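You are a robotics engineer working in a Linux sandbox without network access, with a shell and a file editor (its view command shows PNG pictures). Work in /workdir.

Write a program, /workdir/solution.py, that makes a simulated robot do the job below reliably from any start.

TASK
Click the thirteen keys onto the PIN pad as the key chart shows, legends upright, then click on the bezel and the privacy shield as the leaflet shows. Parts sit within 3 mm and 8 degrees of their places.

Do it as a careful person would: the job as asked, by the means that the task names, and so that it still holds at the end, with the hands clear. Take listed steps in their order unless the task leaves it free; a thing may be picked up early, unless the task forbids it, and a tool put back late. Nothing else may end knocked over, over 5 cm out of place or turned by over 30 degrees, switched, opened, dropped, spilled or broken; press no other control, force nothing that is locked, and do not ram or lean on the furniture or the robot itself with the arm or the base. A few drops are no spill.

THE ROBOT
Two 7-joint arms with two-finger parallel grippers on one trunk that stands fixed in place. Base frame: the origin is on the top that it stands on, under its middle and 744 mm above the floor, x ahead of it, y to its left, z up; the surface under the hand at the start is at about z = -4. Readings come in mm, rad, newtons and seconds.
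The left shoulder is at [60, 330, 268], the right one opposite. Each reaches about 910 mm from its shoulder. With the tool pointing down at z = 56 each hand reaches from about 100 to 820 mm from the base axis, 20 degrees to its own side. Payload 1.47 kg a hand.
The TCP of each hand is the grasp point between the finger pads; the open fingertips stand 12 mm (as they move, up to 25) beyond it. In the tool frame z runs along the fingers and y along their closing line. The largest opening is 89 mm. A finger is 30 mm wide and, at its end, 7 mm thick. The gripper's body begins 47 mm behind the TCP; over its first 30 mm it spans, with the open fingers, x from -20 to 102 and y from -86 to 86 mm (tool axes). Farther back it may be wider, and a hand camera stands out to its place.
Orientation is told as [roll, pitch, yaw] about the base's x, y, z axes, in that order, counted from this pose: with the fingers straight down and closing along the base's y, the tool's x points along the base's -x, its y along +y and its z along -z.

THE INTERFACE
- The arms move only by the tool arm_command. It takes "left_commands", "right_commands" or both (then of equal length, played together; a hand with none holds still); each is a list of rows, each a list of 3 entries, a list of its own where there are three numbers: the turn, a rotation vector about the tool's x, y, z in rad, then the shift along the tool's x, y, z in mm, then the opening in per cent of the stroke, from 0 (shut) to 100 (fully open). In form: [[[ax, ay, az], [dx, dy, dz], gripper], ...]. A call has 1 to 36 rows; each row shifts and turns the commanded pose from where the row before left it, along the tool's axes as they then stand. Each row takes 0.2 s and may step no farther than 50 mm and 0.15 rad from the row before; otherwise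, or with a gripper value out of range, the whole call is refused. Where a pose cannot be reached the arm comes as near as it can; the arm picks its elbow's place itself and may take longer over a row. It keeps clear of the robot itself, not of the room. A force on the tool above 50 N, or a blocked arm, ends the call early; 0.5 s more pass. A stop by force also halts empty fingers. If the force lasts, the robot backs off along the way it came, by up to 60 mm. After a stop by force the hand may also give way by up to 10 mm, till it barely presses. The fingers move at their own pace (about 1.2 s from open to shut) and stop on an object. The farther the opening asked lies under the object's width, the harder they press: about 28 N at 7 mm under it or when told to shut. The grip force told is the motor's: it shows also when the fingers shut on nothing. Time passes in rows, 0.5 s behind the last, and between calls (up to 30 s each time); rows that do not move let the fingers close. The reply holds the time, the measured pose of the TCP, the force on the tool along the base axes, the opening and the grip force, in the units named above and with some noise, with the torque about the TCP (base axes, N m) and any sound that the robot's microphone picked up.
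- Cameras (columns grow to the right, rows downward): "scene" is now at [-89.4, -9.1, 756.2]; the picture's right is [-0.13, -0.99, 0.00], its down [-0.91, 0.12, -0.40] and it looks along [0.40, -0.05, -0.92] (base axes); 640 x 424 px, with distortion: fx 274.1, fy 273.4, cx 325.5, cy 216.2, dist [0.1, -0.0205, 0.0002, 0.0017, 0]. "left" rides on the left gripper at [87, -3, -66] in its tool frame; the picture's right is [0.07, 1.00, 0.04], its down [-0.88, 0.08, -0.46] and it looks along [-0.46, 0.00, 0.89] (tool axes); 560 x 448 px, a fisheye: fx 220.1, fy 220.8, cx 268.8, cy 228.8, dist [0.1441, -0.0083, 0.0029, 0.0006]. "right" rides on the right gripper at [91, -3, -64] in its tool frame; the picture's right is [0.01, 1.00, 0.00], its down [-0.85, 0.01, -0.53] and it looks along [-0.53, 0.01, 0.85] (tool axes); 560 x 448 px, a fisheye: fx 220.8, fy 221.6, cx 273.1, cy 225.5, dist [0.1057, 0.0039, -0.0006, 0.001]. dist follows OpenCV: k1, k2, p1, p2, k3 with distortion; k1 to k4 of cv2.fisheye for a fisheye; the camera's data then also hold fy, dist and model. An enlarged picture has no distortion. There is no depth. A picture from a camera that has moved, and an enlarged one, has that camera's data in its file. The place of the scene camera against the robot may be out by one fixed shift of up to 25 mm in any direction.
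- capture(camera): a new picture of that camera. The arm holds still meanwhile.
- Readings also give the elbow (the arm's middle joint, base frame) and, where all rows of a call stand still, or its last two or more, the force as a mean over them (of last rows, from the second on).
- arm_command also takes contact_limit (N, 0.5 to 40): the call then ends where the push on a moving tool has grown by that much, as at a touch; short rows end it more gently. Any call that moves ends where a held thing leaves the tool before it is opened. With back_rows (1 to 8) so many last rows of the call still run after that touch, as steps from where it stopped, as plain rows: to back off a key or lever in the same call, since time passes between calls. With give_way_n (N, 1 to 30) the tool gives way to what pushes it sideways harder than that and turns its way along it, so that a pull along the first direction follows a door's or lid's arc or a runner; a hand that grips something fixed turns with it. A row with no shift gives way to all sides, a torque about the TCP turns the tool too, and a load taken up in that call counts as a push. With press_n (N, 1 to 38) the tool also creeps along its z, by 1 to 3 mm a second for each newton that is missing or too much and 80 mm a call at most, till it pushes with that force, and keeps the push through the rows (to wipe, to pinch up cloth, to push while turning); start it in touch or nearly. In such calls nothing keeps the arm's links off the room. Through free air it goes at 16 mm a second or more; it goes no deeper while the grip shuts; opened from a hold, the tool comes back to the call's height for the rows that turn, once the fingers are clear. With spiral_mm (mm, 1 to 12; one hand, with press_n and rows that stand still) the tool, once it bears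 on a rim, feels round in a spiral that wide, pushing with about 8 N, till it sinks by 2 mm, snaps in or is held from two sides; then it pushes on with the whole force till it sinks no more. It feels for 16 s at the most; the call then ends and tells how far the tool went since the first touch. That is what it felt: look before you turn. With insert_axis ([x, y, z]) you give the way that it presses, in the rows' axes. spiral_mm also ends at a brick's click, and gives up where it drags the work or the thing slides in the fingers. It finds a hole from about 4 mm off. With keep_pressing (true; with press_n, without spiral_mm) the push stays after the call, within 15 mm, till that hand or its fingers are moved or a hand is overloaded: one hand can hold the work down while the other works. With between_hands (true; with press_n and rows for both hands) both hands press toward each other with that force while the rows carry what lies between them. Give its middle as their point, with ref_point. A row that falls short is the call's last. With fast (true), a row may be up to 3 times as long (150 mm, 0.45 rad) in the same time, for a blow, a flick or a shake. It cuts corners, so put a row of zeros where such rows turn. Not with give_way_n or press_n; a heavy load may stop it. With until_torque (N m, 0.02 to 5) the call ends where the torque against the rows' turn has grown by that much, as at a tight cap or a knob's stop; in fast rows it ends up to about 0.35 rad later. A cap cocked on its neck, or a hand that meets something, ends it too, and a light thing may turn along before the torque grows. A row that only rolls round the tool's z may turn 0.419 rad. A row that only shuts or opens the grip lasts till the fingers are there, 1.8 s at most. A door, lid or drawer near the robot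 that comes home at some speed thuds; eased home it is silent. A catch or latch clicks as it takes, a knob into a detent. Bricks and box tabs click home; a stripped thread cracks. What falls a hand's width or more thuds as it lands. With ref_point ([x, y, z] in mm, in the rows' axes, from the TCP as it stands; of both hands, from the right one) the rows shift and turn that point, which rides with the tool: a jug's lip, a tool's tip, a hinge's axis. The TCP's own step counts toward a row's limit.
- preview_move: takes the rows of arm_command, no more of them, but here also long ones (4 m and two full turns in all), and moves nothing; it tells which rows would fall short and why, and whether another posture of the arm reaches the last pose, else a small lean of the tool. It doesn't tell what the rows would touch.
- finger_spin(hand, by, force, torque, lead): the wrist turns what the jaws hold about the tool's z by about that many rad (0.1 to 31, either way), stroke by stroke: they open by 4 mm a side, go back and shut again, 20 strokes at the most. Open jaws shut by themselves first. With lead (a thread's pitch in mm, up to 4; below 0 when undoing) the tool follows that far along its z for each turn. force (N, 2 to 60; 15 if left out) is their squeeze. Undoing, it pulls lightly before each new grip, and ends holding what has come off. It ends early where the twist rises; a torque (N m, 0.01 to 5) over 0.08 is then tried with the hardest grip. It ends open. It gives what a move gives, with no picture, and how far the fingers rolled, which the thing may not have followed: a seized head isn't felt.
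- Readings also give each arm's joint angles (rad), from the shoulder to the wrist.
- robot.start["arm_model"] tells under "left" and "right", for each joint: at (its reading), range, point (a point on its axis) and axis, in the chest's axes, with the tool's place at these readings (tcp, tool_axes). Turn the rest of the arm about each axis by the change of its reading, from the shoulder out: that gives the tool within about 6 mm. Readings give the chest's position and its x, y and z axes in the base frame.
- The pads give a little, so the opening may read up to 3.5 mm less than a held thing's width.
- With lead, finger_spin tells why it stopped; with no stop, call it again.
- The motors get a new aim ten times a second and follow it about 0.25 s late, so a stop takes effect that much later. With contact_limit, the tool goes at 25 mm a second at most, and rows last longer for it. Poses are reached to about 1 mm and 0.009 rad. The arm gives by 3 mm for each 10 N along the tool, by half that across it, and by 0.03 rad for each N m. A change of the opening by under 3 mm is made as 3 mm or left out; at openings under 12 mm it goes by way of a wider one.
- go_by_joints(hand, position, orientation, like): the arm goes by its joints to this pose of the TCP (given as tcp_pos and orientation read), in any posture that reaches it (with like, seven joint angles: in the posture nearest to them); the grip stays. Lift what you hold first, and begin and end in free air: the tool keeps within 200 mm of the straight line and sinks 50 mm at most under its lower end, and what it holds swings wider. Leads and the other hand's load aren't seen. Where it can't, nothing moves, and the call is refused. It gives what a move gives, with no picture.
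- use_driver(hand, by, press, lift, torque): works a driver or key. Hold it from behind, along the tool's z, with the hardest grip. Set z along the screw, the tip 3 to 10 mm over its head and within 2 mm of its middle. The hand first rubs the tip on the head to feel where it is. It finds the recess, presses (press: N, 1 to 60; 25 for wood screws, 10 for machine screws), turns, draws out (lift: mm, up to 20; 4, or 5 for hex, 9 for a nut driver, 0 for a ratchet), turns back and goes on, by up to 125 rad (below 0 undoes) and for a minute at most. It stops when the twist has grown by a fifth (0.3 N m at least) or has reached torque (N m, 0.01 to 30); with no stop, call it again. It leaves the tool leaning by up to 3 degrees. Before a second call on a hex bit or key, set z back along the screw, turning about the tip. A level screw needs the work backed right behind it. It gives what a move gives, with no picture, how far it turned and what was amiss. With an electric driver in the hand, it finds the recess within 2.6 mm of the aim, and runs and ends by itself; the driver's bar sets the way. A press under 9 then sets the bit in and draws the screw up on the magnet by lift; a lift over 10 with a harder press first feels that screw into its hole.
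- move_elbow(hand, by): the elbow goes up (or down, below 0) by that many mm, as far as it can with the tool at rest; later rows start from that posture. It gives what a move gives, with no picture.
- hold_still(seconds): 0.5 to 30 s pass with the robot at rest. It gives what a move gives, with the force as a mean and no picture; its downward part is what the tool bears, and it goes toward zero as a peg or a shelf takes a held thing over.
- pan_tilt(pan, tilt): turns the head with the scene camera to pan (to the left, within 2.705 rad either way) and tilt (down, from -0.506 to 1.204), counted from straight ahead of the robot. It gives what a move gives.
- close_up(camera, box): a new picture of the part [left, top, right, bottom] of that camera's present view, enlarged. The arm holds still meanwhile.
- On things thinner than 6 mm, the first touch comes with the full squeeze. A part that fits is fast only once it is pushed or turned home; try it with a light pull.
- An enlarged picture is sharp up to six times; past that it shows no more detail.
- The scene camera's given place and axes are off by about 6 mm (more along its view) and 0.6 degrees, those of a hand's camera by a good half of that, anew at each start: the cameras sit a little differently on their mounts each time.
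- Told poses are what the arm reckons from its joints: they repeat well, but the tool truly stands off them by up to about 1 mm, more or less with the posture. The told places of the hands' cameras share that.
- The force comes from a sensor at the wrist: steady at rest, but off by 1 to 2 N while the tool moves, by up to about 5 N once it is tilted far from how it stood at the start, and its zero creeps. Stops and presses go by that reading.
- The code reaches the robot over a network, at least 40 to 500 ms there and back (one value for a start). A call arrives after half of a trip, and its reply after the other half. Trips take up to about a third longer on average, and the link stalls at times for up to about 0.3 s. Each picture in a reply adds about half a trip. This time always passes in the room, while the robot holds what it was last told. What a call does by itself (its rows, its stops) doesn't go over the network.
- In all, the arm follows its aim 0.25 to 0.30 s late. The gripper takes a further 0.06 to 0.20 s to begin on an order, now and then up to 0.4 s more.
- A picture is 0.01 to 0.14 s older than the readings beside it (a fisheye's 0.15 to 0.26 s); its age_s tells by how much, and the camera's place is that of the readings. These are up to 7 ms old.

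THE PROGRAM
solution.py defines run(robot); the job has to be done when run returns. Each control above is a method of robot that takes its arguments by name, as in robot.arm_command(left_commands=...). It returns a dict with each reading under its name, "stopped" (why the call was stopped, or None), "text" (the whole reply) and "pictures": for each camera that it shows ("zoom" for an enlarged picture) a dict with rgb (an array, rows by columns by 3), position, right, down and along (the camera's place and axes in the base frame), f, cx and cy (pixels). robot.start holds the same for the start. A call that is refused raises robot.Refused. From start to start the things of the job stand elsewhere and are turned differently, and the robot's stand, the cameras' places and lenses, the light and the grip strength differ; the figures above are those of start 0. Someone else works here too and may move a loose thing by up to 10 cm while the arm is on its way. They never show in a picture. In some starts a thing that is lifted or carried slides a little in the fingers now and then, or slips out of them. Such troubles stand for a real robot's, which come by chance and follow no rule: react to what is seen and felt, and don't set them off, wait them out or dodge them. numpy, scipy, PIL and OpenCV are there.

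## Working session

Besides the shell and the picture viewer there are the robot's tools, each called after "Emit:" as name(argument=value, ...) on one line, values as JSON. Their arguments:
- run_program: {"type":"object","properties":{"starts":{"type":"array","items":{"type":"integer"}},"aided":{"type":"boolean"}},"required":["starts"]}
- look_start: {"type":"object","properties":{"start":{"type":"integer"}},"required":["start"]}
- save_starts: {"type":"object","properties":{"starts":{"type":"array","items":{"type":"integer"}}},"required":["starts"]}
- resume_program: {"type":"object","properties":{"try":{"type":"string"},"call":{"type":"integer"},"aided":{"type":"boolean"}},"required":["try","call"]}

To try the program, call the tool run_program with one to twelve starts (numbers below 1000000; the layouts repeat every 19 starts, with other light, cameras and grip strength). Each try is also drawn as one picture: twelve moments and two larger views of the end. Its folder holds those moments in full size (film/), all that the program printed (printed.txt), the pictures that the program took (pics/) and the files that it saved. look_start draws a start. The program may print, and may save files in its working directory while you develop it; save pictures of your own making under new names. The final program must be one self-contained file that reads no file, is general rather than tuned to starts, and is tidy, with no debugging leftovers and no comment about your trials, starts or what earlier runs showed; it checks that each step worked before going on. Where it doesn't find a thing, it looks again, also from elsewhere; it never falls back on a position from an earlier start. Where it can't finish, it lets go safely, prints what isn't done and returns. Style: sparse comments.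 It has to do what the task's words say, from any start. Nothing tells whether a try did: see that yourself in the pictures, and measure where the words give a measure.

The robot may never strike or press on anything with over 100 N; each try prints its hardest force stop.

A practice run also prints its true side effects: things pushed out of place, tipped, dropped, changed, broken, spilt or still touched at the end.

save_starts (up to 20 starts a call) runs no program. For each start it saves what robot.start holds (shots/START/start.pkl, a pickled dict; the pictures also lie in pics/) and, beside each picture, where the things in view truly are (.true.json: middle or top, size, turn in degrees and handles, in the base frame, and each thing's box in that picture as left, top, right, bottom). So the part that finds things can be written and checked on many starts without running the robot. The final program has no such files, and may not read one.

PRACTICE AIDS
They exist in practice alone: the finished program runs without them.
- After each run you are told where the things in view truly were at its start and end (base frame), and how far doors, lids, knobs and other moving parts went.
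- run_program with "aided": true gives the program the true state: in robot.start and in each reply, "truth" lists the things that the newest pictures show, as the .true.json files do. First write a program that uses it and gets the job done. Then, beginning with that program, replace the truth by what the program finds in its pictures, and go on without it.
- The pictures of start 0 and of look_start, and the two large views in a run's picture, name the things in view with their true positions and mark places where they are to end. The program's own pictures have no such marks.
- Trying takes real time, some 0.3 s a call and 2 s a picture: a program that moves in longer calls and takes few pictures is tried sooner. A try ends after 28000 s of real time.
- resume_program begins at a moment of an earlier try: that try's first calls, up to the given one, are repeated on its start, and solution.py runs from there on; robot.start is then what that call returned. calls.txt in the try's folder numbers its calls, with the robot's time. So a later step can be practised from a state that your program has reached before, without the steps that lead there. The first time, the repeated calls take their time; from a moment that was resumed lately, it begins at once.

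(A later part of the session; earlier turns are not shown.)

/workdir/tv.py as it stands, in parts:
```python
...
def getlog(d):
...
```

```bash
cd /workdir && cat src/g_job.py; cat build.py rec.py tv.py t5.py
```

```text
# ---------------------------------------------------------------- the job

class Job:
    def __init__(self, robot):
        self.robot, self.state = robot, dict(robot.start)
        self.hands = right, left = Hand(self, 'right'), Hand(self, 'left')
        right.other, left.other = left, right
        self.parts = all_parts()
        self.room = self.pad = None
        self.clicks = 0

    def call(self, control, **arguments):
        reply = getattr(self.robot, control)(**arguments)
        self.state.update(reply)
        self.clicks += sum(sound in str(reply.get('heard')) for sound in ('snap', 'click'))
        #D if reply.get('heard'): print('  heard', reply['heard'])
        #D if reply['stopped'] and 'as was asked' not in reply['stopped']: print('  STOPPED', reply['stopped'])
        return reply

    def loose_parts(self):
        return [part for part in self.parts if part.pose and not part.fitted]

    def distance_to_parts(self, spheres, ignore=None):
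        low = spheres[spheres[:, 2] - spheres[:, 3] < self.room.table + 90]
        return min([np.inf] + [(part.shape.distance(part.pose.inverse()(low[:, :3])) - low[:, 3]).min()
                               for part in self.loose_parts() if part is not ignore and len(low)])

    # ------------------------------------------------------------ getting to know the bench

    def prepare(self):
        pictures = {}
        for hand in self.hands:
            hand.straighten()
            pictures[hand] = [hand.lens] + self.look_round(hand)
            hand.mat = mat_tint([View(picture, hand.mount) for picture in pictures[hand]])

        def sights():
            return [(View(picture, hand.mount), hand.mat) for hand in self.hands for picture in pictures[hand]]

        self.room = Room(sights(), 0.)
        self.pad = self.find_pad([view for view, _ in sights()])
        for hand in self.hands:
            self.map_room(sights())
            self.calibrate(hand)
        self.map_room(sights())
        self.take_stock(self.room.spots(sights()), self.parts)

    def map_room(self, sights):
        self.room = Room(sights, self.pad.p[2] - PAD_HEIGHT)
        self.room.furnish(self.pad)
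        for hand in self.hands:
            hand.choose_parks()

    @staticmethod
    def look_round(hand):
        pictures, point = [], hand.pose.p
        for twist in (1.7, -1.7, 0):
            hand.shift(hand.facing_out(point, twist))
            pictures.append(hand.capture())
        return pictures

    def find_pad(self, views):
        fits = []
        for site in self.room.pad_sites():
            fits += [search_shape(view, PAD, site + PAD_HEIGHT * UP, 55, np.radians(range(0, 360, 5)))[0] for view in views]
            score, pose = max(fits, key=lambda fit: fit[0])
            if score > .58:
                return pose
        raise Setback('the PIN pad is not to be seen')

    def calibrate(self, hand):
        """Finds the camera's true mount and the pad's pose from pictures all round it, and its height by a touch."""
        hand.take_over()
        outward = hand.facing_out(self.pad.p).yaw
        quarters = sorted(self.pad.yaw + np.arange(4) * np.pi / 2, key=lambda yaw: wrap(yaw - outward))
        shots = []
        for yaw, back, height in [(outward, 30, 210), (outward - 1, 75, 110)] + [(yaw, 0, 85) for yaw in quarters]:
            target = Pose(self.pad.p + height * UP, turn(UP * yaw) @ TOOL_DOWN) @ Pose((-back, 0, 0))
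            if hand.room_at([target], hand.opening) > 10 and hand.try_go(target):
                view = hand.zoom(self.pad.p, 68)
                share, pose = locate_shape(view, PAD, self.pad.p, 25, height_doubt=8, tilt_doubt=.02)
                share, pose = max((share, pose), locate_shape(view, PAD, pose.p, 6, tilt_doubt=.02), key=lambda fit: fit[0])
                #D print('  pad view', round(share, 2), pose.p.round(1), np.degrees(pose.yaw).round(1))
                if share > .7:
                    shots.append((view, pose, None if back else yaw))
        if len(shots) < 3:
            raise Setback(f'the {hand.side} camera gets too few views of the pad')
        corners = np.array(box(-30, 30, -40, 40, 0, 0)[::2], float)
        seen = np.array([view.project(pose(corners)) for view, pose, _ in shots])

        def residuals(x):
            expected = [View(view.picture, x[:6]).project(Pose.flat(x[6:9], x[9])(corners)) for view, _, _ in shots]
            return np.r_[(expected - seen).ravel(), x[:3] / 5, x[3:6] / .015]

        x = least_squares(residuals, np.r_[np.zeros(6), shots[-1][1].p, shots[-1][1].yaw], x_scale='jac').x
        pad = Pose.flat(x[6:9], x[9])
        error = self.touch_pad(hand, pad) - pad.p[2]
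        hand.mount = x[:6] + np.r_[hand.camera.R.T @ (0, 0, -error), 0, 0, 0]
        self.pad = pad.shifted(error * UP)
        hand.pad_by_yaw = {yaw: fit_shape(View(view.picture, hand.mount), PAD, self.pad, 1.5, .1, .003)[1]
                           for view, _, yaw in shots if yaw is not None}
        #D print(hand.side, 'mount', hand.mount.round(3), 'rms', residuals(x).std().round(2), 'touch', round(error, 1), 'pad', self.pad.p.round(1), [(p.p - self.pad.p).round(1).tolist() for p in hand.pad_by_yaw.values()])

    def touch_pad(self, hand, pad):
        """The height of the circuit board, felt in the blank place beside the zero."""
        poses = [pad @ Pose((24, -17, fingertip(0)), turn(UP * yaw) @ TOOL_DOWN) for yaw in (0, np.pi)]
        pose = max(poses, key=lambda pose: hand.room_at([backed(pose, 25)], 0) - abs(hand.twist(pose)))
        hand.opening = 0
        hand.go(backed(pose, 60))
        if hand.feel(backed(pose, 14)) and hand.feel(backed(pose, -14), 1.2, 3):
            raise Setback('the pad is not where it was seen')
        hand.shift(backed(hand.pose, 3))
        hand.feel(backed(hand.pose, -8), .4, 3)
        height = hand.pose.p[2] - fingertip(0)
        hand.shift(backed(pose, 60))
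        return height

    # ------------------------------------------------------------ finding parts

    def explained(self, spot):
        return any(part.shape.distance(part.pose.inverse()([spot + 5 * UP]))[0] < (6 if part.shape is KEY else 14)
                   for part in self.loose_parts())

    def look_down(self, site, height):
        """Brings a camera over the site; gives its hand, or None."""
        options = []
        for hand in self.hands:
            for z, inward, twist in itertools.product((height, height + 110), (0, 90, -90, -160), (0, 1.5, -1.5)):
                pose = hand.facing_out(site - inward * unit(site * [1, 1, 0] - hand.base), twist).at_height(z)
                off_centre = np.linalg.norm((pose((40, 0, 0)) - site)[:2])
                options.append((off_centre + z / 2 + 60 * (hand.pose.p[2] > 450), hand, pose))
        for _, hand, pose in sorted(options, key=lambda option: option[0]):
            if hand.room_at([pose], FULL_OPENING, hand.other.parks[0][1]) > 15:
                hand.take_over()
                hand.opening = FULL_OPENING
                if hand.try_go(pose):
                    return hand
        return None

    def examine(self, hand, site, radius):
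        """Notes the parts round a site from where the hand is; gives those that it saw."""
        view = hand.zoom(site + 5 * UP, radius)
        found, strange = {}, []
        for spot in self.room.spots([(view, hand.mat)])[:24]:
            score, name, pose = read_key(view, Pose(spot), 9)
            part = self.parts[list(CHART).index(name)]
            if score > max(.78, found.get(part, 0)) and not part.fitted:
                found[part], part.pose = score, pose
            else:
                strange.append(spot)
        for part in self.parts[-2:]:
            strange = [spot for spot in strange if not self.explained(spot)]
            if len(strange) > 1 and not part.fitted:
                yaws = np.radians(range(0, 360, 5))
                score, pose = search_shape(view, part.shape, np.mean(strange, 0), 90, yaws)[0]
                #D print('  search', part, round(score, 2), pose.p.round())
                if score > (.38 if part.pose is None else .5):
                    share, pose = locate_shape(hand.zoom(pose.p + 10 * UP, 95), part.shape, pose.p, 45, height_doubt=.5)
                    #D print('  locate', part, round(share, 2), pose.p.round())
                    if share > .66:
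                        found[part], part.pose = share, pose
        #D print('  examine', hand.side, site.round(), {p.name: round(float(s), 2) for p, s in found.items()}, len(strange))
        return found

    def take_stock(self, spots, wanted):
        """Looks closely at one spot after another until the wanted parts are found."""
        visited = []
        for spot in spots:
            if all(part.pose for part in wanted):
                return
            if self.explained(spot) or any(np.linalg.norm(spot - site) < 60 for site in visited):
                continue
            near = [other for other in spots[:20] if np.linalg.norm(other - spot) < 115 and not self.explained(other)]
            site = (np.min(near + [spot], 0) + np.max(near + [spot], 0)) / 2
            visited.append(site)
            hand = self.look_down(site, 220)
            if hand:
                self.examine(hand, site, 95)

    def search(self, part):
        """Looks over the whole bench again for a part that is not where it was."""
        for y in (0, -250, 250):
            hand = None if part.pose else self.look_down(np.array([300, y, self.room.table]), 300)
            if hand:
                self.take_stock(self.room.spots([(View(hand.capture(), hand.mount), hand.mat)])[:30], [part])
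        tiles = self.room.grid[::44, ::44][self.room.open[::44, ::44]]
        self.take_stock(list(tiles), [part])
        if not part.pose:
            raise Setback(f'the {part} is nowhere to be seen')

    # ------------------------------------------------------------ choosing grips

    def room_to_grip(self, hand, part, pose, grip, park=0):
        tool = pose @ grip.pose
        return hand.room_at([tool, hover(tool, self.room.table)], grip.opening, hand.other.parks[park][1], part)

    def fitting_grips(self, part):
        """The hands and grips with which the part can be put on the pad."""
        over = (self.pad @ part.seat).shifted(8 * UP)
        return [(hand, grip) for hand in self.hands for grip in part.grips
                if grip.upright and self.room_to_grip(hand, part, over, grip) > 2]

    def ranked(self, part, pose, choices, park=0):
        rooms = [(self.room_to_grip(hand, part, pose, grip, park), hand, grip) for hand, grip in choices
                 if park < len(hand.other.parks)]
        rooms.sort(key=lambda r: r[2].cost - min(r[0], 10) + 2 * (r[1].pose.p[2] > 450) + (r[1].sign < 0)
                   + abs(r[1].twist(pose @ r[2].pose)) / 3)
        return [(hand, grip) for room, hand, grip in rooms if room > 1]

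    def free_places(self, part):
        """Bare places on the mat, those near the part and the middle of the bench first."""
        places = self.room.grid[::10, ::10][self.room.depth(self.room.open)[::10, ::10] > part.shape.radius + 18]
        places = [p for p in places if self.distance_to_parts(np.array([[*p, part.shape.radius]]), part) > 22]
        return sorted(places, key=lambda p: np.linalg.norm(p - part.pose.p) + 2 * np.linalg.norm(p - (280, 0, 0)))

    def plans(self, part):
        """Ways to handle the part as (hand, grip, the other arm's park, rest). With a rest it is only
        moved to that pose, from which a later plan can take it to the pad."""
        fitting = self.fitting_grips(part)
        for park in (0, 1):
            for hand, grip in self.ranked(part, part.pose, fitting, park):
                yield hand, grip, park, None
        for park in (0, 1):
            for hand, grip in self.ranked(part, part.pose, itertools.product(self.hands, part.grips), park):
                rests = (Pose.flat(place, part.pose.yaw + angle) for place in self.free_places(part)[:40:4]
                         for angle in (0, .7, -.7, 1.4, -1.4, 2.2, -2.2))
                for rest in rests:
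                    if self.room_to_grip(hand, part, rest, grip, park) > 8 and self.ranked(part, rest, fitting):
                        yield hand, grip, park, rest
                        break

    # ------------------------------------------------------------ handling parts

    def approach(self, part):
        for hand, grip, park, rest in itertools.islice(self.plans(part), 30):
            #D print(part, 'plan', hand.side, 'w', grip.width, 'cost', grip.cost, 'park', park, part.pose.p.round(), rest and rest.p.round(), 't', self.state['t'])
            hand.take_over(park)
            hand.opening = grip.opening
            tool = part.pose @ grip.pose
            if hand.try_go(hover(tool, self.room.table), then=[tool]):
                return hand, grip, rest
        raise Setback(f'the {part} is out of reach')

    def pick(self, hand, part, grip):
        """Takes the part from under the hovering hand; gives its pose in the tool's frame."""
        expected = part.pose
        if part.shape is KEY:
            part.pose = None
            self.examine(hand, expected.p, 55)
        else:
            part.pose = part.measure(hand.zoom(expected.p + 10 * UP, 80), expected, 15, .5)
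        if not part.pose or part.pose.distance(expected) > 10 or part.pose.angle(expected) > .2:
            raise Setback(f'the {part} has been moved')
        tool = part.pose @ grip.pose
        if hand.room_at([tool], grip.opening, ignore=part) < 0:
            raise Setback(f'something is in the way of the {part}')
        hand.shift(hover(tool, self.room.table))
        if part.shape is KEY:
            hand.feel(backed(tool, 24))
            part.pose = part.measure(hand.zoom(part.pose.p + 8 * UP, 18), part.pose, 4, .15)
            if not part.pose:
                raise Setback(f'the {part} has been moved')
            tool = part.pose @ grip.pose
        if not hand.feel(backed(tool, 24)) or not hand.feel(tool, 2.5):
            raise Setback(f'the fingers met something over the {part}')
        hand.settle(tool, .6)
        before = hand.pose
        gap = hand.grip(0)
        if abs(gap - grip.width) > 2.5:
            hand.grip(grip.opening)
            raise Setback(f'the fingers missed the {part}')
        held = hand.pose.inverse() @ part.pose
        #D print('  picked', part.pose.p.round(1), 'gap', gap, 'off', (held.p - grip.pose.inverse().p).round(1))
        held = Pose(held.p * (1, 0, 1), grip.pose.R.T)
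        corners = np.vstack([solid.corners for solid in part.shape.solids])
        part.pose, hand.load = None, np.c_[held(corners), np.ones(len(corners))]
        hand.shift(hand.pose.shifted(12 * UP), 6)
        hand.shift(hover(tool, self.room.table))
        return held

    def check_hold(self, hand, part, grip, held):
        """The part's pose in the tool's frame as the camera now shows it."""
        if abs(hand.read('finger_gap') - grip.width) > 2.5:
            raise Setback(f'the {part} slipped out of the fingers')
        guess = hand.pose @ held
        view = hand.zoom(guess(part.crown / 2), part.shape.radius + 10)
        pose = part.measure(view, guess, 6, 0)
        if not pose:
            raise Setback(f'the {part} sits askew in the fingers')
        now = hand.pose.inverse() @ pose
        #D print('  hold change', (now.p - held.p).round(1), np.degrees(turn_vector(now.R @ held.R.T)).round(1))
        return Pose(now.p, held.R) if part.shape is KEY else now

    def release(self, hand, opening):
        hand.grip(opening)
        hand.load = NO_LOAD

    def set_down(self, hand, part, grip, held, rest):
        tool = rest @ held.inverse()
        hand.go(hover(tool, self.room.table))
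        if hand.feel(tool.shifted(5 * UP)):
            hand.feel(tool.shifted(-3 * UP), .7, 3)
        self.release(hand, grip.opening)
        part.pose = rest
        hand.shift(hover(tool, self.room.table))

    def insert(self, hand, part, grip, held):
        """Lowers the part into its seat and lets go; gives the seat."""
        seat = hand.pad_for((self.pad @ grip.pose).yaw) @ part.seat
        seat = Pose.flat(seat.p, seat.yaw)
        hand.go(hover(seat @ held.inverse(), self.room.table))
        hand.feel((seat @ held.inverse()).shifted((part.clear + 4) * UP))
        tool = seat @ self.check_hold(hand, part, grip, held).inverse()
        for x, y in ((0, 0), (1.2, 0), (-1.2, 0), (0, 1), (0, -1), (2.4, 0), (-2.4, 0)):
            aim = tool @ Pose((x, y, 0))
            hand.feel(aim.shifted(part.clear * UP))
            hand.feel(aim.shifted(part.entry * UP), 2)
            hand.settle(aim.shifted(part.entry * UP))
            hand.feel(aim.shifted(-2 * UP), .6, 5)
            #D print('  insert', (x, y), (aim.R.T @ (hand.pose.p - aim.p)).round(1), hand.read('force'))
            if hand.pose.p[2] - aim.p[2] < part.engaged:
                self.release(hand, grip.opening)
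                return seat
            hand.shift(hand.pose.at_height(aim.p[2] + part.clear), 3)
        raise Setback(f'the {part} does not go into its seat')

    def press(self, hand, part, seat, clicks):
        """Pushes the part home from above, until it clicks."""
        tool = Pose(seat(part.crown) + fingertip(part.press_gap) * UP, turn(UP * hand.pose.yaw) @ TOOL_DOWN)
        if part.shape is KEY:
            # The fingers are wider than a key: keep them off the neighbours that are already in.
            tool = tool @ Pose((tool.R[:, 0] @ seat.R @ (3, -5, 0), 0, 0))
        hand.shift(hand.pose.at_height(tool.p[2] + 14), 6)
        hand.grip(part.press_gap)
        hand.feel(tool.shifted(8 * UP))
        hand.feel(tool.shifted(-3 * UP), .7, 3)
        proud = hand.pose.p[2] - tool.p[2]
        #D print('  proud', round(proud, 1))
        if not -2 < proud < part.engaged:
            raise Setback(f'the {part} is not in its seat')
        for force in (15, 25, 37):
            hand.play([hand.pose] * 5, press_n=force)
            #D print('  press', force, round(hand.pose.p[2] - tool.p[2], 1), hand.read('force'))
            if self.clicks > clicks:
                break
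        proud = hand.pose.p[2] - tool.p[2]
        hand.shift(hover(tool, self.room.table))
        if self.clicks == clicks and proud > .5:
            raise Setback(f'the {part} does not click')

    def handle(self, part):
        if not part.pose:
            self.search(part)
        hand, grip, rest = self.approach(part)
        origin = part.pose
        try:
            held = self.pick(hand, part, grip)
            if rest:
                self.set_down(hand, part, grip, held, rest)
            else:
                clicks = self.clicks
                self.press(hand, part, self.insert(hand, part, grip, held), clicks)
                part.fitted = True
        except Setback:
            hand.shift(hover(hand.pose, self.room.table))
            if len(hand.load) and hand.read('finger_gap') > 2:
                self.set_down(hand, part, grip, held, origin)
            hand.load = NO_LOAD
            raise

    def install(self, part):
        trouble = f'the {part} could not be brought to the pad'
        for _ in range(4):
            try:
                self.handle(part)
            except Setback as setback:
                trouble = setback
                #D print('SETBACK', setback)
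            if part.fitted:
                return
        raise Setback(trouble)

    def withdraw(self):
        for hand in self.hands:
            if hand.pose.p[2] < 200:
                hand.opening = FULL_OPENING
                hand.try_go(hand.pose.at_height(220))


def run(robot):
    job = Job(robot)
    try:
        job.prepare()
        for part in job.parts:
            job.install(part)
    except Setback as setback:
        print(f'Stopped: {setback}. Not fitted:', ', '.join(str(part) for part in job.parts if not part.fitted))
    job.withdraw()
import sys,glob,base64,zlib,textwrap,numpy as np
s=''.join(open(f).read() for f in sorted(glob.glob('src/[a-w]_*.py')))
b=base64.b64encode(zlib.compress(np.packbits(np.load('legends.npy')).tobytes(),9)).decode()
s=s.replace('@@LEGENDS@@','\n'.join(textwrap.wrap(b,116))).rstrip()+'\n'
dev=s.replace('#D ','')
open('sol.py','w').write(dev)
if len(sys.argv)>1 and sys.argv[1]=='final':
    open('solution.py','w').write(''.join(l for l in s.splitlines(True) if not l.lstrip().startswith('#D ')))
elif len(sys.argv)>1:
    open('solution.py','w').write(dev+''.join(open(f).read() for f in sys.argv[1:]))


_run = run


def run(robot):
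    import pickle, time, traceback
    log = []

    def strip(r):
        r = dict(r)
        r['pictures'] = {k: {a: b for a, b in v.items() if a != 'rgb'} for k, v in (r.get('pictures') or {}).items()}
        return r

    class Rec:
        start, Refused = robot.start, robot.Refused
        count = 0

        def __getattr__(self, name):
            def f(**a):
                Rec.count += 1
                try:
                    r = getattr(robot, name)(**a)
                except robot.Refused as e:
                    log.append((name, a, {'refused': str(e)}))
                    raise
                log.append((name, a, strip(r)))
                return r
            return f
    log.append(('start', {}, strip(robot.start)))
    t0, c0 = time.time(), time.process_time()
    try:
        _run(Rec())
    except Exception:
        print(traceback.format_exc()[-1200:])
        raise
    finally:
        pickle.dump(log, open('log.pkl', 'wb'))
        print('calls', len(log), 'real %.0f cpu %.0f' % (time.time() - t0, time.process_time() - c0))
from sol import *
import pickle,time,json
from mont import mont
np.set_printoptions(suppress=True,linewidth=200)
def load(f): return pickle.load(open(f,'rb'))
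def draw(v,shape,pose,g=.6):
    im=(255*(v.rgb[...,::-1]/255.)**g).astype(np.uint8).copy()
    for u,w in v.project(pose(shape.seen_from(pose.inverse()(v.eye))[0])): cv2.circle(im,(int(round(u)),int(round(w))),1,(255,0,255),-1)
    return im
def S(p): return f'{p.p.round(2)} {np.degrees(p.yaw):.1f} tilt {np.degrees(p.R[:2,2]).round(1)}'
if __name__=='__main__':
    cal=np.load('cal0r.npy')[:6];d='runs/003_start0/';print(cal)
    for nm,sh,c,n,m in[('pad',PAD,(325,10,26),8,cal),('bez',BEZEL,(120,-45,-4.3),6,cal),('sh',SHIELD,(380,180,-4.3),6,np.zeros(6))]:
        for i in range(n):
            v=View(load(d+f'{nm}{i}.pkl'),m);t=time.time()
            r=search_shape(v,sh,np.array(c,float),35,np.radians(range(0,360,4)));t1=time.time()
            f=[fit_shape(v,sh,g,3,5) for _,g in r]
            print(nm,i,[round(a,2) for a,_ in r],[round(float(a),2) for a,_ in f],S(max(f,key=lambda a:a[0])[1]),round(t1-t,2),round(time.time()-t1,2))
    T={t['name'].split()[-2]:t for t in json.load(open('shots/0/pics/000_scene.true.json'))['things']}
    for n in'two four nine eight'.split():
        for k in('key_%s','%s_hover','%s_held'):
            v=View(load(('runs/003_start0/' if k[0]=='k' else 'runs/005_start0/')+k%n+'.pkl'),cal);t=time.time()
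            s,name,p=read_key(v,Pose([*T[n]['centre'][:2],-4.3]),7);t1=time.time()
            q,p2=fit_shape(v,KEY,p,.4,2)
            print(n,k,round(s,2),name,S(p),'|',round(q,2),S(p2),round(t1-t,2))
import glob,os
def getlog(d):
    L=load(d+'/log.pkl');fs=sorted(f for f in glob.glob(d+'/pics/*.png') if not os.path.basename(f).startswith('000_'))
    fs.sort(key=lambda f:int(os.path.basename(f).split('_')[0]));it=iter(fs)
    for k,(n,a,r) in enumerate(L):
        for c,p in (r.get('pictures') or {}).items():
            p['file']=f'{d}/pics/000_{c}.png' if k==0 else next(it,None)
            if p['file']: p['rgb']=cv2.imread(p['file'])[...,::-1].copy()
    return L
from tv import *
import sys
N=dict(zip('one two three four five six seven eight nine zero cancel clear enter key privacy'.split(),range(15)))
def mkjob(i):
    L=getlog(f'runs/006_start{i}')
    class R: start=L[0][2]
    j=Job(R);sights=[]
    for _,_,r in L: j.state.update(r)
    for h in('left','right'):
        V=[View(r['pictures'][h],np.zeros(6)) for _,_,r in L if h in r['pictures']];c=mat_tint(V);sights+=[(v,c) for v in V]
    j.room=Room(sights,-5.);j.pad=j.find_pad([v for v,_ in sights]);j.map_room(sights)
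    T={t['name']:t for c in('scene','left','right') for t in json.load(open(f'shots/{i}/pics/000_{c}.true.json'))['things']}
    for n,t in T.items():
        if n.endswith((' key','bezel','shield')): j.parts[N[n.split()[-2]]].pose=Pose.flat([*t['centre'][:2],-5],np.radians(t['yaw']))
    return j
if __name__=='__main__':
  for i in range(9):
    j=mkjob(i);t=time.time();o=[]
    for p in j.parts:
        if p.pose:
            pl=next(j.plans(p),None)
            o.append(f'{p.name}:'+(f'NONE{p.pose.p[:2]}' if not pl else pl[0].side[0]+(f'c{pl[1].cost:.0f}' if pl[1].cost else '')+('P' if pl[2] else '')+(f'{p.pose.p[:2]}->{pl[3].p[:2]}' if pl[3] else '')));p.fitted=True
    print(i,[(p.p.round().tolist(),round(h.room_at([p],88))) for h in j.hands[1:] for p,_ in h.parks],' '.join(o),round(time.time()-t))
```

```bash
cd /workdir && ls runs; ls runs/007_start0 | head -20; cat runs/007_start0/printed.txt | cut -c1-200 | head -230
```

```text
002_start0
003_start0
004_start0
005_start0
006_start0
006_start1
006_start2
006_start3
006_start4
006_start5
006_start6
006_start7
006_start8
007_start0
calls.txt
film
film.png
log.pkl
pics
printed.txt
solution.py
board 420 0.87 [ 498. -210.    0.] -7.0
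board 210 0.88 [520. 200.   0.] -3.0
  pad view 1.0 [315.7  -8.   31.1] -93.4
  pad view 1.0 [312.   -5.4  31. ] -93.4
  pad view 1.0 [311.7  -5.6  30.9] -93.4
  pad view 1.0 [317.6  -6.4  31. ] -93.4
  pad view 0.97 [ 3.191e+02 -3.000e-01  3.110e+01] -93.5
right mount [-1.936e+00 -4.618e+00  2.167e+00  3.000e-03 -5.000e-03  0.000e+00] rms 0.62 touch 0.4 pad [315.4  -3.   26.5] [[-0.0, -0.1, -0.1], [-0.3, 0.1, -0.1], [0.2, 0.1, 0.0]]
board 420 0.87 [ 495. -215.   -4.] -7.0
board 210 0.85 [518. 198.  -4.] -3.0
  pad view 1.0 [314.9  -7.8  25.3] -93.5
  pad view 1.0 [312.6  -4.4  25.9] -93.5
  pad view 1.0 [313.3  -0.8  25.9] -93.5
  pad view 0.99 [313.3  -5.1  25.5] -93.6
  pad view 1.0 [317.9  -6.1  25.3] -93.7
  pad view 1.0 [318.9  -1.3  25.6] -93.7
left mount [-1.555  1.487 -0.12  -0.005 -0.007 -0.003] rms 0.76 touch -1.2 pad [316.   -3.3  26.7] [[-0.5, -0.2, 0.2], [0.0, 0.3, 0.0], [-0.0, -0.0, -0.0], [0.2, -0.0, 0.1]]
board 420 0.86 [ 495. -212.   -3.] -7.0
board 210 0.9 [518. 198.  -3.] -3.0
  search bezel 0.34 [396. 174.  -3.]
  search shield 0.42 [392. 174.  -3.]
  locate shield 0.84 [389. 170.  -4.]
  examine left [312. 169.  -3.] {'CANCEL': 0.98, '0': 0.99, '3': 0.96, 'shield': 0.84} 8
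  examine left [472. 182.  -3.] {'1': 0.99} 1
  search bezel 0.34 [113. -55.  -3.]
  search shield 0.36 [119. -58.  -3.]
  examine left [162.  40.  -3.] {'7': 0.98, '6': 0.98, 'CANCEL': 0.81} 6
  examine left [ 340. -284.   -3.] {'2': 0.97, 'CLEAR': 0.92} 1
  examine left [ 296. -141.   -3.] {'4': 0.98, '9': 0.97, '8': 0.98} 0
  search bezel 0.25 [106. 312.  -3.]
  search shield 0.29 [106. 306.  -3.]
  examine left [170. 272.  -3.] {'5': 0.99} 3
  search bezel 0.32 [ 579. -509.   -3.]
  search shield 0.44 [ 506. -468.   -3.]
  examine right [ 511. -441.   -3.] {} 3
  search bezel 0.16 [116. -55.  -3.]
  search shield 0.15 [116. -62.  -3.]
  examine right [ 175. -180.   -3.] {'8': 0.98, 'ENTER': 0.96} 3
  search bezel 0.78 [114. -55.  -3.]
  locate bezel 0.8 [113. -56.  -4.]
  examine right [100. -58.  -3.] {'7': 0.83, 'bezel': 0.8} 1
key 1 plan right w 17 cost 0.0 park 0 [471. 182.  -3.] None t 186.3
  examine right [471. 182.  -3.] {'1': 0.99} 0
  picked [470.3 181.5  -3.3] gap 16.8 off [ 0.  -0.   0.1]
  hold change [0.6 0.3 0. ] [ 0. -0.  0.]
  insert (0, 0) [ 0.6  0.2 -1. ] [-0.3 -0.3  1.1]
  proud 0.7
  heard snap
  press 15 -0.7 [-4.2 -4.2 15.3]
key 2 plan right w 17 cost 0.0 park 0 [ 369. -236.   -3.] None t 238.1
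  examine right [ 369. -236.   -3.] {'2': 0.99} 0
  picked [ 368.5 -236.    -3.3] gap 16.8 off [-0.1 -0.8  0.2]
  hold change [-0.3  0.  -0. ] [ 0. -0.  0.]
  insert (0, 0) [ 0.1  0.2 -3.4] [-0.5 -0.6  0.6]
  proud 0.8
  heard snap
  press 15 -0.7 [-4.8 -5.2 13.7]
key 3 plan right w 17 cost 3.0 park 0 [300. 129.  -3.] None t 288.8
  search bezel 0.15 [314.  34.  -3.]
  search shield 0.17 [324. 150.  -3.]
  examine right [300. 129.  -3.] {'CANCEL': 0.98, '3': 0.98, '0': 0.98} 2
  picked [300.1 129.9  -3.4] gap 16.8 off [ 0.1 -0.5 -0.3]
  hold change [0.  0.6 0. ] [0. 0. 0.]
  insert (0, 0) [ 0.2  0.2 -2.7] [ 0.  -0.4  0.1]
  proud 0.9
  heard snap
  press 15 -0.7 [-4.5 -3.2 13.4]
key 4 plan right w 17 cost 0.0 park 0 [ 383. -155.   -3.] None t 335.3
  examine right [ 383. -155.   -3.] {'4': 0.98} 0
  picked [ 382.4 -155.5   -3.3] gap 16.8 off [ 0.1 -0.1 -0.5]
  hold change [ 0.3  0.3 -0. ] [-0. -0.  0.]
  insert (0, 0) [ 0.2 -0.3 -3.5] [ 0.  -0.5  0.4]
  proud 0.9
  heard snap
  press 15 -0.8 [-4.2 -3.9 13.4]
key 5 plan right w 17 cost 0.0 park 1 [168. 274.  -3.] None t 382.9
  preview: right hand would fall short: row 10, 11 (row 10: the arm would meet the other arm; short by 4.0 mm and 0.017 rad; no clear posture reaches the last pose from here; it does with the tool tur
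  preview: right hand would fall short: row 11, 12, 13 (row 11: the arm would meet the other arm; short by 4.0 mm and 0.017 rad; no clear posture reaches the last pose from here; it does with the tool
  preview: right hand would fall short: row 18, 19, 20 (row 18: the arm would meet the other arm; short by 4.0 mm and 0.0 rad; no clear posture reaches the last pose from here; it does with the tool t
key 5 plan right w 17 cost 3.0 park 1 [168. 274.  -3.] None t 386.9
  preview: right hand would fall short: row 11 (row 11: the arm would meet the other arm; short by 76.0 mm and 0.0 rad; no clear posture reaches the last pose from here; it does with the tool turned b
  preview: right hand would fall short: row 13 (row 13: the arm would meet the other arm; short by 83.0 mm and 0.0 rad; no clear posture reaches the last pose from here; it does with the tool turned b
  preview: right hand would fall short: row 20 (row 20: the arm would meet the other arm; short by 80.0 mm and 0.0 rad; no clear posture reaches the last pose from here; it does with the tool turned b
key 5 plan right w 17 cost 3.0 park 1 [168. 274.  -3.] None t 386.9
  preview: right hand would fall short: row 10, 11 (row 10: the arm would meet the other arm; short by 6.0 mm and 0.017 rad; no clear posture reaches the last pose from here; it does with the tool tur
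  preview: right hand would fall short: row 11, 12, 13 (row 11: the arm would meet the other arm; short by 6.0 mm and 0.017 rad; no clear posture reaches the last pose from here; it does with the tool
  preview: right hand would fall short: row 18, 19, 20 (row 18: the arm would meet the other arm; short by 6.0 mm and 0.0 rad; no clear posture reaches the last pose from here; it does with the tool t
key 5 plan left w 12 cost 10.0 park 0 [168. 274.  -3.] [205.  50.  -3.] t 386.9
  examine left [168. 274.  -3.] {'5': 0.97} 0
  picked [168.8 272.7  -3.2] gap 12.0 off [0.  0.1 0.2]
key 5 plan left w 17 cost 0.0 park 0 [205.  50.  -3.] None t 431.7
  examine left [205.  50.  -3.] {'5': 0.98, '6': 0.95} 1
  picked [204.3  49.2  -3.3] gap 16.8 off [-0.   0.1  0.3]
  hold change [-0.9  0.3 -0. ] [ 0.  0. -0.]
  insert (0, 0) [-0.7  0.1 -3.3] [ 0.8  0.7 -0.2]
  proud 0.5
  heard snap
  press 15 -1.0 [-3.7  4.7 14.8]
key 6 plan left w 17 cost 0.0 park 0 [190. 120.  -3.] None t 480.4
  search bezel 0.07 [221. 140.  -3.]
  search shield 0.1 [162. 147.  -3.]
  examine left [190. 120.  -3.] {'6': 0.99} 2
  picked [189.8 120.2  -3.4] gap 16.8 off [0.  0.1 0.5]
  hold change [-0.3  0.3  0. ] [ 0. -0. -0.]
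  insert (0, 0) [-0.4  0.4 -2.2] [ 0.3  0.2 -0.1]
  proud 0.8
  heard snap
  press 15 -0.9 [-5.2  6.7 15.7]
key 7 plan left w 12 cost 0.0 park 0 [143.  38.  -3.] None t 531.6
  search bezel 0.1 [166.  28.  -3.]
  search shield 0.13 [162.  24.  -3.]
  examine left [143.  38.  -3.] {'7': 0.94} 2
  picked [143.   37.6  -3.2] gap 12.0 off [-0.8 -0.1  0.1]
  hold change [-0.3 -0.   0. ] [0. 0. 0.]
  insert (0, 0) [-0.  -0.1 -3.3] [-0.4  0.3 -0.1]
  proud 0.9
  heard snap
  press 15 -0.9 [-4.6  5.5 14.1]
key 8 plan left w 12 cost 0.0 park 0 [ 210. -154.   -3.] None t 581.1
  examine left [ 210. -154.   -3.] {'8': 0.98, 'ENTER': 0.97} 1
  picked [ 210.6 -154.3   -3.2] gap 12.0 off [ 0.  -0.6  0.7]
  hold change [0.  0.9 0. ] [ 0. -0. -2.]
  insert (0, 0) [-0.5  0.5 -2.1] [ 0.3  0.4 -0.3]
  proud 0.9
  heard snap
  press 15 -0.6 [-2.6  5.8 15. ]
key 9 plan left w 12 cost 0.0 park 0 [ 297. -123.   -3.] None t 632.9
  search bezel 0.15 [310. -36.  -3.]
  search shield 0.14 [ 289. -126.   -3.]
  examine left [ 297. -123.   -3.] {'9': 0.98} 3
  picked [ 296.1 -123.2   -3.2] gap 12.0 off [ 0.4 -0.2  0.2]
  hold change [-0.9  0.3  0. ] [-0.  0. -0.]
  insert (0, 0) [-0.2  0.2 -3. ] [-0.1  0.4 -0.1]
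  proud 0.7
  heard snap
  press 15 -0.7 [-3.5  3.7 13.7]
key 0 plan left w 17 cost 0.0 park 0 [262. 119.  -3.] None t 682.0
  search bezel 0.14 [292.  30.  -3.]
  search shield 0.13 [280.  25.  -3.]
  examine left [262. 119.  -3.] {'0': 0.98, 'CANCEL': 0.79} 3
  picked [262.2 118.9  -3.3] gap 16.8 off [-0.   0.2  0.6]
  hold change [-0.6  0.6  0. ] [-0. -0. -0.]
  insert (0, 0) [-0.9  1.1 -3. ] [ 0.5  1.1 -0.6]
  proud 0.8
  heard snap
  press 15 -0.7 [-4.2  5.8 14.3]
key CANCEL plan left w 17 cost 0.0 park 0 [289. 179.  -3.] None t 739.6
  search bezel 0.08 [261. 208.  -3.]
  search shield 0.1 [250. 150.  -3.]
  examine left [289. 179.  -3.] {'CANCEL': 0.98} 3
  picked [289.4 178.4  -3.4] gap 16.8 off [0.  0.1 0.1]
  hold change [-0.6  0.3  0. ] [0. 0. 0.]
  insert (0, 0) [-0.1  0.2 -3.6] [ 0.3  0.7 -0.2]
  proud 0.7
  heard snap
  press 15 -0.7 [-4.3  5.6 13.8]
key CLEAR plan left w 12 cost 0.0 park 0 [ 314. -330.   -3.] None t 794.1
  search bezel 0.06 [ 351. -322.   -3.]
  search shield 0.11 [ 292. -291.   -3.]
  examine left [ 314. -330.   -3.] {'CLEAR': 0.97} 2
  picked [ 313.  -330.1   -3.2] gap 12.0 off [ 0.2 -0.1 -0.6]
SETBACK the key CLEAR sits askew in the fingers
key CLEAR plan left w 12 cost 0.0 park 0 [ 314. -330.   -3.] None t 839.0
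  search bezel 0.06 [ 276. -327.   -3.]
  search shield 0.09 [ 377. -361.   -3.]
  examine left [ 314. -330.   -3.] {'CLEAR': 0.94} 2
  picked [ 313.9 -329.8   -3.2] gap 12.0 off [ 0.  -0.3  0.8]
SETBACK the key CLEAR sits askew in the fingers
key CLEAR plan left w 12 cost 0.0 park 0 [ 314. -330.   -3.] None t 880.9
  search bezel 0.06 [ 276. -355.   -3.]
  search shield 0.1 [ 294. -292.   -3.]
  examine left [ 314. -330.   -3.] {'CLEAR': 0.96} 2
  picked [ 313.6 -329.9   -3.1] gap 12.0 off [-0.3 -0.4 -0.1]
  hold change [-0.6 -0.   0. ] [-0.  0. -0.]
  insert (0, 0) [-0.1  0.4 -3.3] [0.1 0.7 0.1]
  proud 1.1
  heard snap
  press 15 -0.4 [-2.4  4.3 13.4]
key ENTER plan left w 17 cost 0.0 park 0 [ 177. -179.   -3.] None t 926.1
key ENTER plan left w 12 cost 3.0 park 0 [ 177. -179.   -3.] None t 926.1
  examine left [ 177. -179.   -3.] {'ENTER': 0.98} 1
  picked [ 177.3 -179.1   -3.1] gap 12.0 off [ 0.3  0.1 -0.1]
  hold change [-0.3  0.3  0. ] [ 0.  0. -0.]
  insert (0, 0) [ 0.2  0.8 -3. ] [-0.2  0.4 -0.6]
  proud 0.8
  heard snap
  press 15 -0.4 [-2.1  4.3 12.8]
bezel plan right w 76 cost 3.0 park 0 [113. -56.  -4.] None t 974.3
  picked [113.2 -56.   -4.1] gap 76.0 off [0.5 0.5 0.1]
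  hold change [-0.1  0.1  0.1] [-0.1  0.1  0. ]
  insert (0, 0) [ 0.3  0.  -0.9] [-0.7 -0.6 -0.9]
  proud 1.0
  heard snap
  press 15 -4.6 [-3.3 -3.   6.6]
  STOPPED stopped in row 2 (right hand): the held thing left the tool; the commanded pose is now the measured one
shield plan right w 82.6 cost 0.0 park 0 [389. 170.  -4.] None t 1031.9
SETBACK the shield has been moved
  search shield 0.58 [383. 248.  -3.]
  locate shield 0.85 [385. 247.  -4.]
  examine right [371. 229.  -3.] {'shield': 0.85} 4
shield plan right w 82.6 cost 0.0 park 0 [385. 247.  -4.] None t 1047.4
  picked [385.7 247.   -4.1] gap 82.4 off [-0.8 -0.1  0.8]
  hold change [ 0.4  0.3 -0.6] [ 0.1 -0.2  0. ]
  insert (0, 0) [ 0.4  0.  -1.4] [-1.9 -0.6 -1.2]
  proud 1.4
  press 15 0.6 [-3.5 -4.9 16.3]
  heard snap
  press 25 -7.2 [-3.2  5.3 16.9]
  STOPPED stopped in row 2 (right hand): the held thing left the tool; the commanded pose is now the measured one
calls 619 real 839 cpu 53
```

```bash
cd /workdir && cat mont.py; cat > t7.py <<'E'
from tv import *
L=getlog('runs/007_start0')
for k,(n,a,r) in enumerate(L):
    if r.get('pictures') and 790<r['t']<1110: print(k,n,r['t'],r['left_finger_gap'],r['right_finger_gap'],[p['file'] for p in r['pictures'].values()])
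E
python3 t7.py
```

```text
import sys,cv2,numpy as np
def mont(ims,n,sz=None,out='pics/m.png'):
    ims=[cv2.imread(i) if isinstance(i,str) else i for i in ims]
    if sz: ims=[cv2.resize(i,(sz,int(sz*i.shape[0]/i.shape[1])),interpolation=cv2.INTER_AREA) for i in ims]
    H=max(i.shape[0] for i in ims);W=max(i.shape[1] for i in ims)
    o=np.zeros((H*((len(ims)+n-1)//n),W*n,3),np.uint8)
    for k,i in enumerate(ims):
        if i.ndim==2:i=np.dstack([i]*3)
        o[k//n*H:k//n*H+i.shape[0],k%n*W:k%n*W+i.shape[1]]=i
    cv2.imwrite(out,o)
if __name__=='__main__':
    n=int(sys.argv[1]);sz=int(sys.argv[2]);g=float(sys.argv[3])
    mont([(255*(cv2.imread(f)/255.)**g).astype(np.uint8) for f in sys.argv[4:]],n,sz or None)Traceback (most recent call last):
  File "/workdir/t7.py", line 4, in <module>
    if r.get('pictures') and 790<r['t']<1110: print(k,n,r['t'],r['left_finger_gap'],r['right_finger_gap'],[p['file'] for p in r['pictures'].values()])
                                 ~^^^^^
KeyError: 't'
```

```bash
cd /workdir && cat > t7.py <<'E'
from tv import *
L=getlog('runs/007_start0')
st={}
for k,(n,a,r) in enumerate(L):
    st.update(r)
    if r.get('pictures') and 720<st['t']<1110: print(k,n,st['t'],st['left_finger_gap'],st['right_finger_gap'],[p['file'][-14:] for p in r['pictures'].values()])
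E
python3 t7.py
```

```text
425 close_up 745.7 28.8 28.8 ['s/475_zoom.png']
428 close_up 752.1 28.8 28.8 ['s/478_zoom.png']
438 close_up 770.9 16.8 28.8 ['s/488_zoom.png']
455 close_up 798.6 24.0 28.8 ['s/506_zoom.png']
458 close_up 804.9 24.0 28.8 ['s/509_zoom.png']
468 close_up 822.3 12.0 28.8 ['s/520_zoom.png']
478 close_up 840.6 24.0 28.8 ['s/530_zoom.png']
481 close_up 846.9 24.0 28.8 ['s/533_zoom.png']
490 close_up 863.1 11.6 28.8 ['s/543_zoom.png']
500 close_up 882.5 23.6 28.8 ['s/553_zoom.png']
503 close_up 888.8 23.6 28.8 ['s/556_zoom.png']
512 close_up 905.1 12.0 28.8 ['s/565_zoom.png']
527 close_up 929.6 24.0 28.8 ['s/581_zoom.png']
530 close_up 935.2 24.0 28.8 ['s/584_zoom.png']
540 close_up 950.8 12.0 28.8 ['s/594_zoom.png']
559 close_up 984.4 0.0 88.4 ['s/614_zoom.png']
569 close_up 1007.5 0.0 76.0 ['s/624_zoom.png']
583 close_up 1038.2 0.0 88.8 ['s/639_zoom.png']
587 capture 1043.3 0.0 88.8 ['/643_right.png']
590 close_up 1047.4 0.0 88.8 ['s/646_zoom.png']
591 close_up 1047.4 0.0 88.8 ['s/647_zoom.png']
594 close_up 1054.9 0.0 88.8 ['s/650_zoom.png']
604 close_up 1076.0 0.0 82.4 ['s/661_zoom.png']
```

```bash
cd /workdir && d=runs/007_start0/pics; python3 mont.py 3 420 0.7 $d/488_zoom.png $d/520_zoom.png $d/543_zoom.png $d/565_zoom.png $d/594_zoom.png $d/509_zoom.png $d/624_zoom.png $d/661_zoom.png $d/650_zoom.png
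```

```text
(no output)
```

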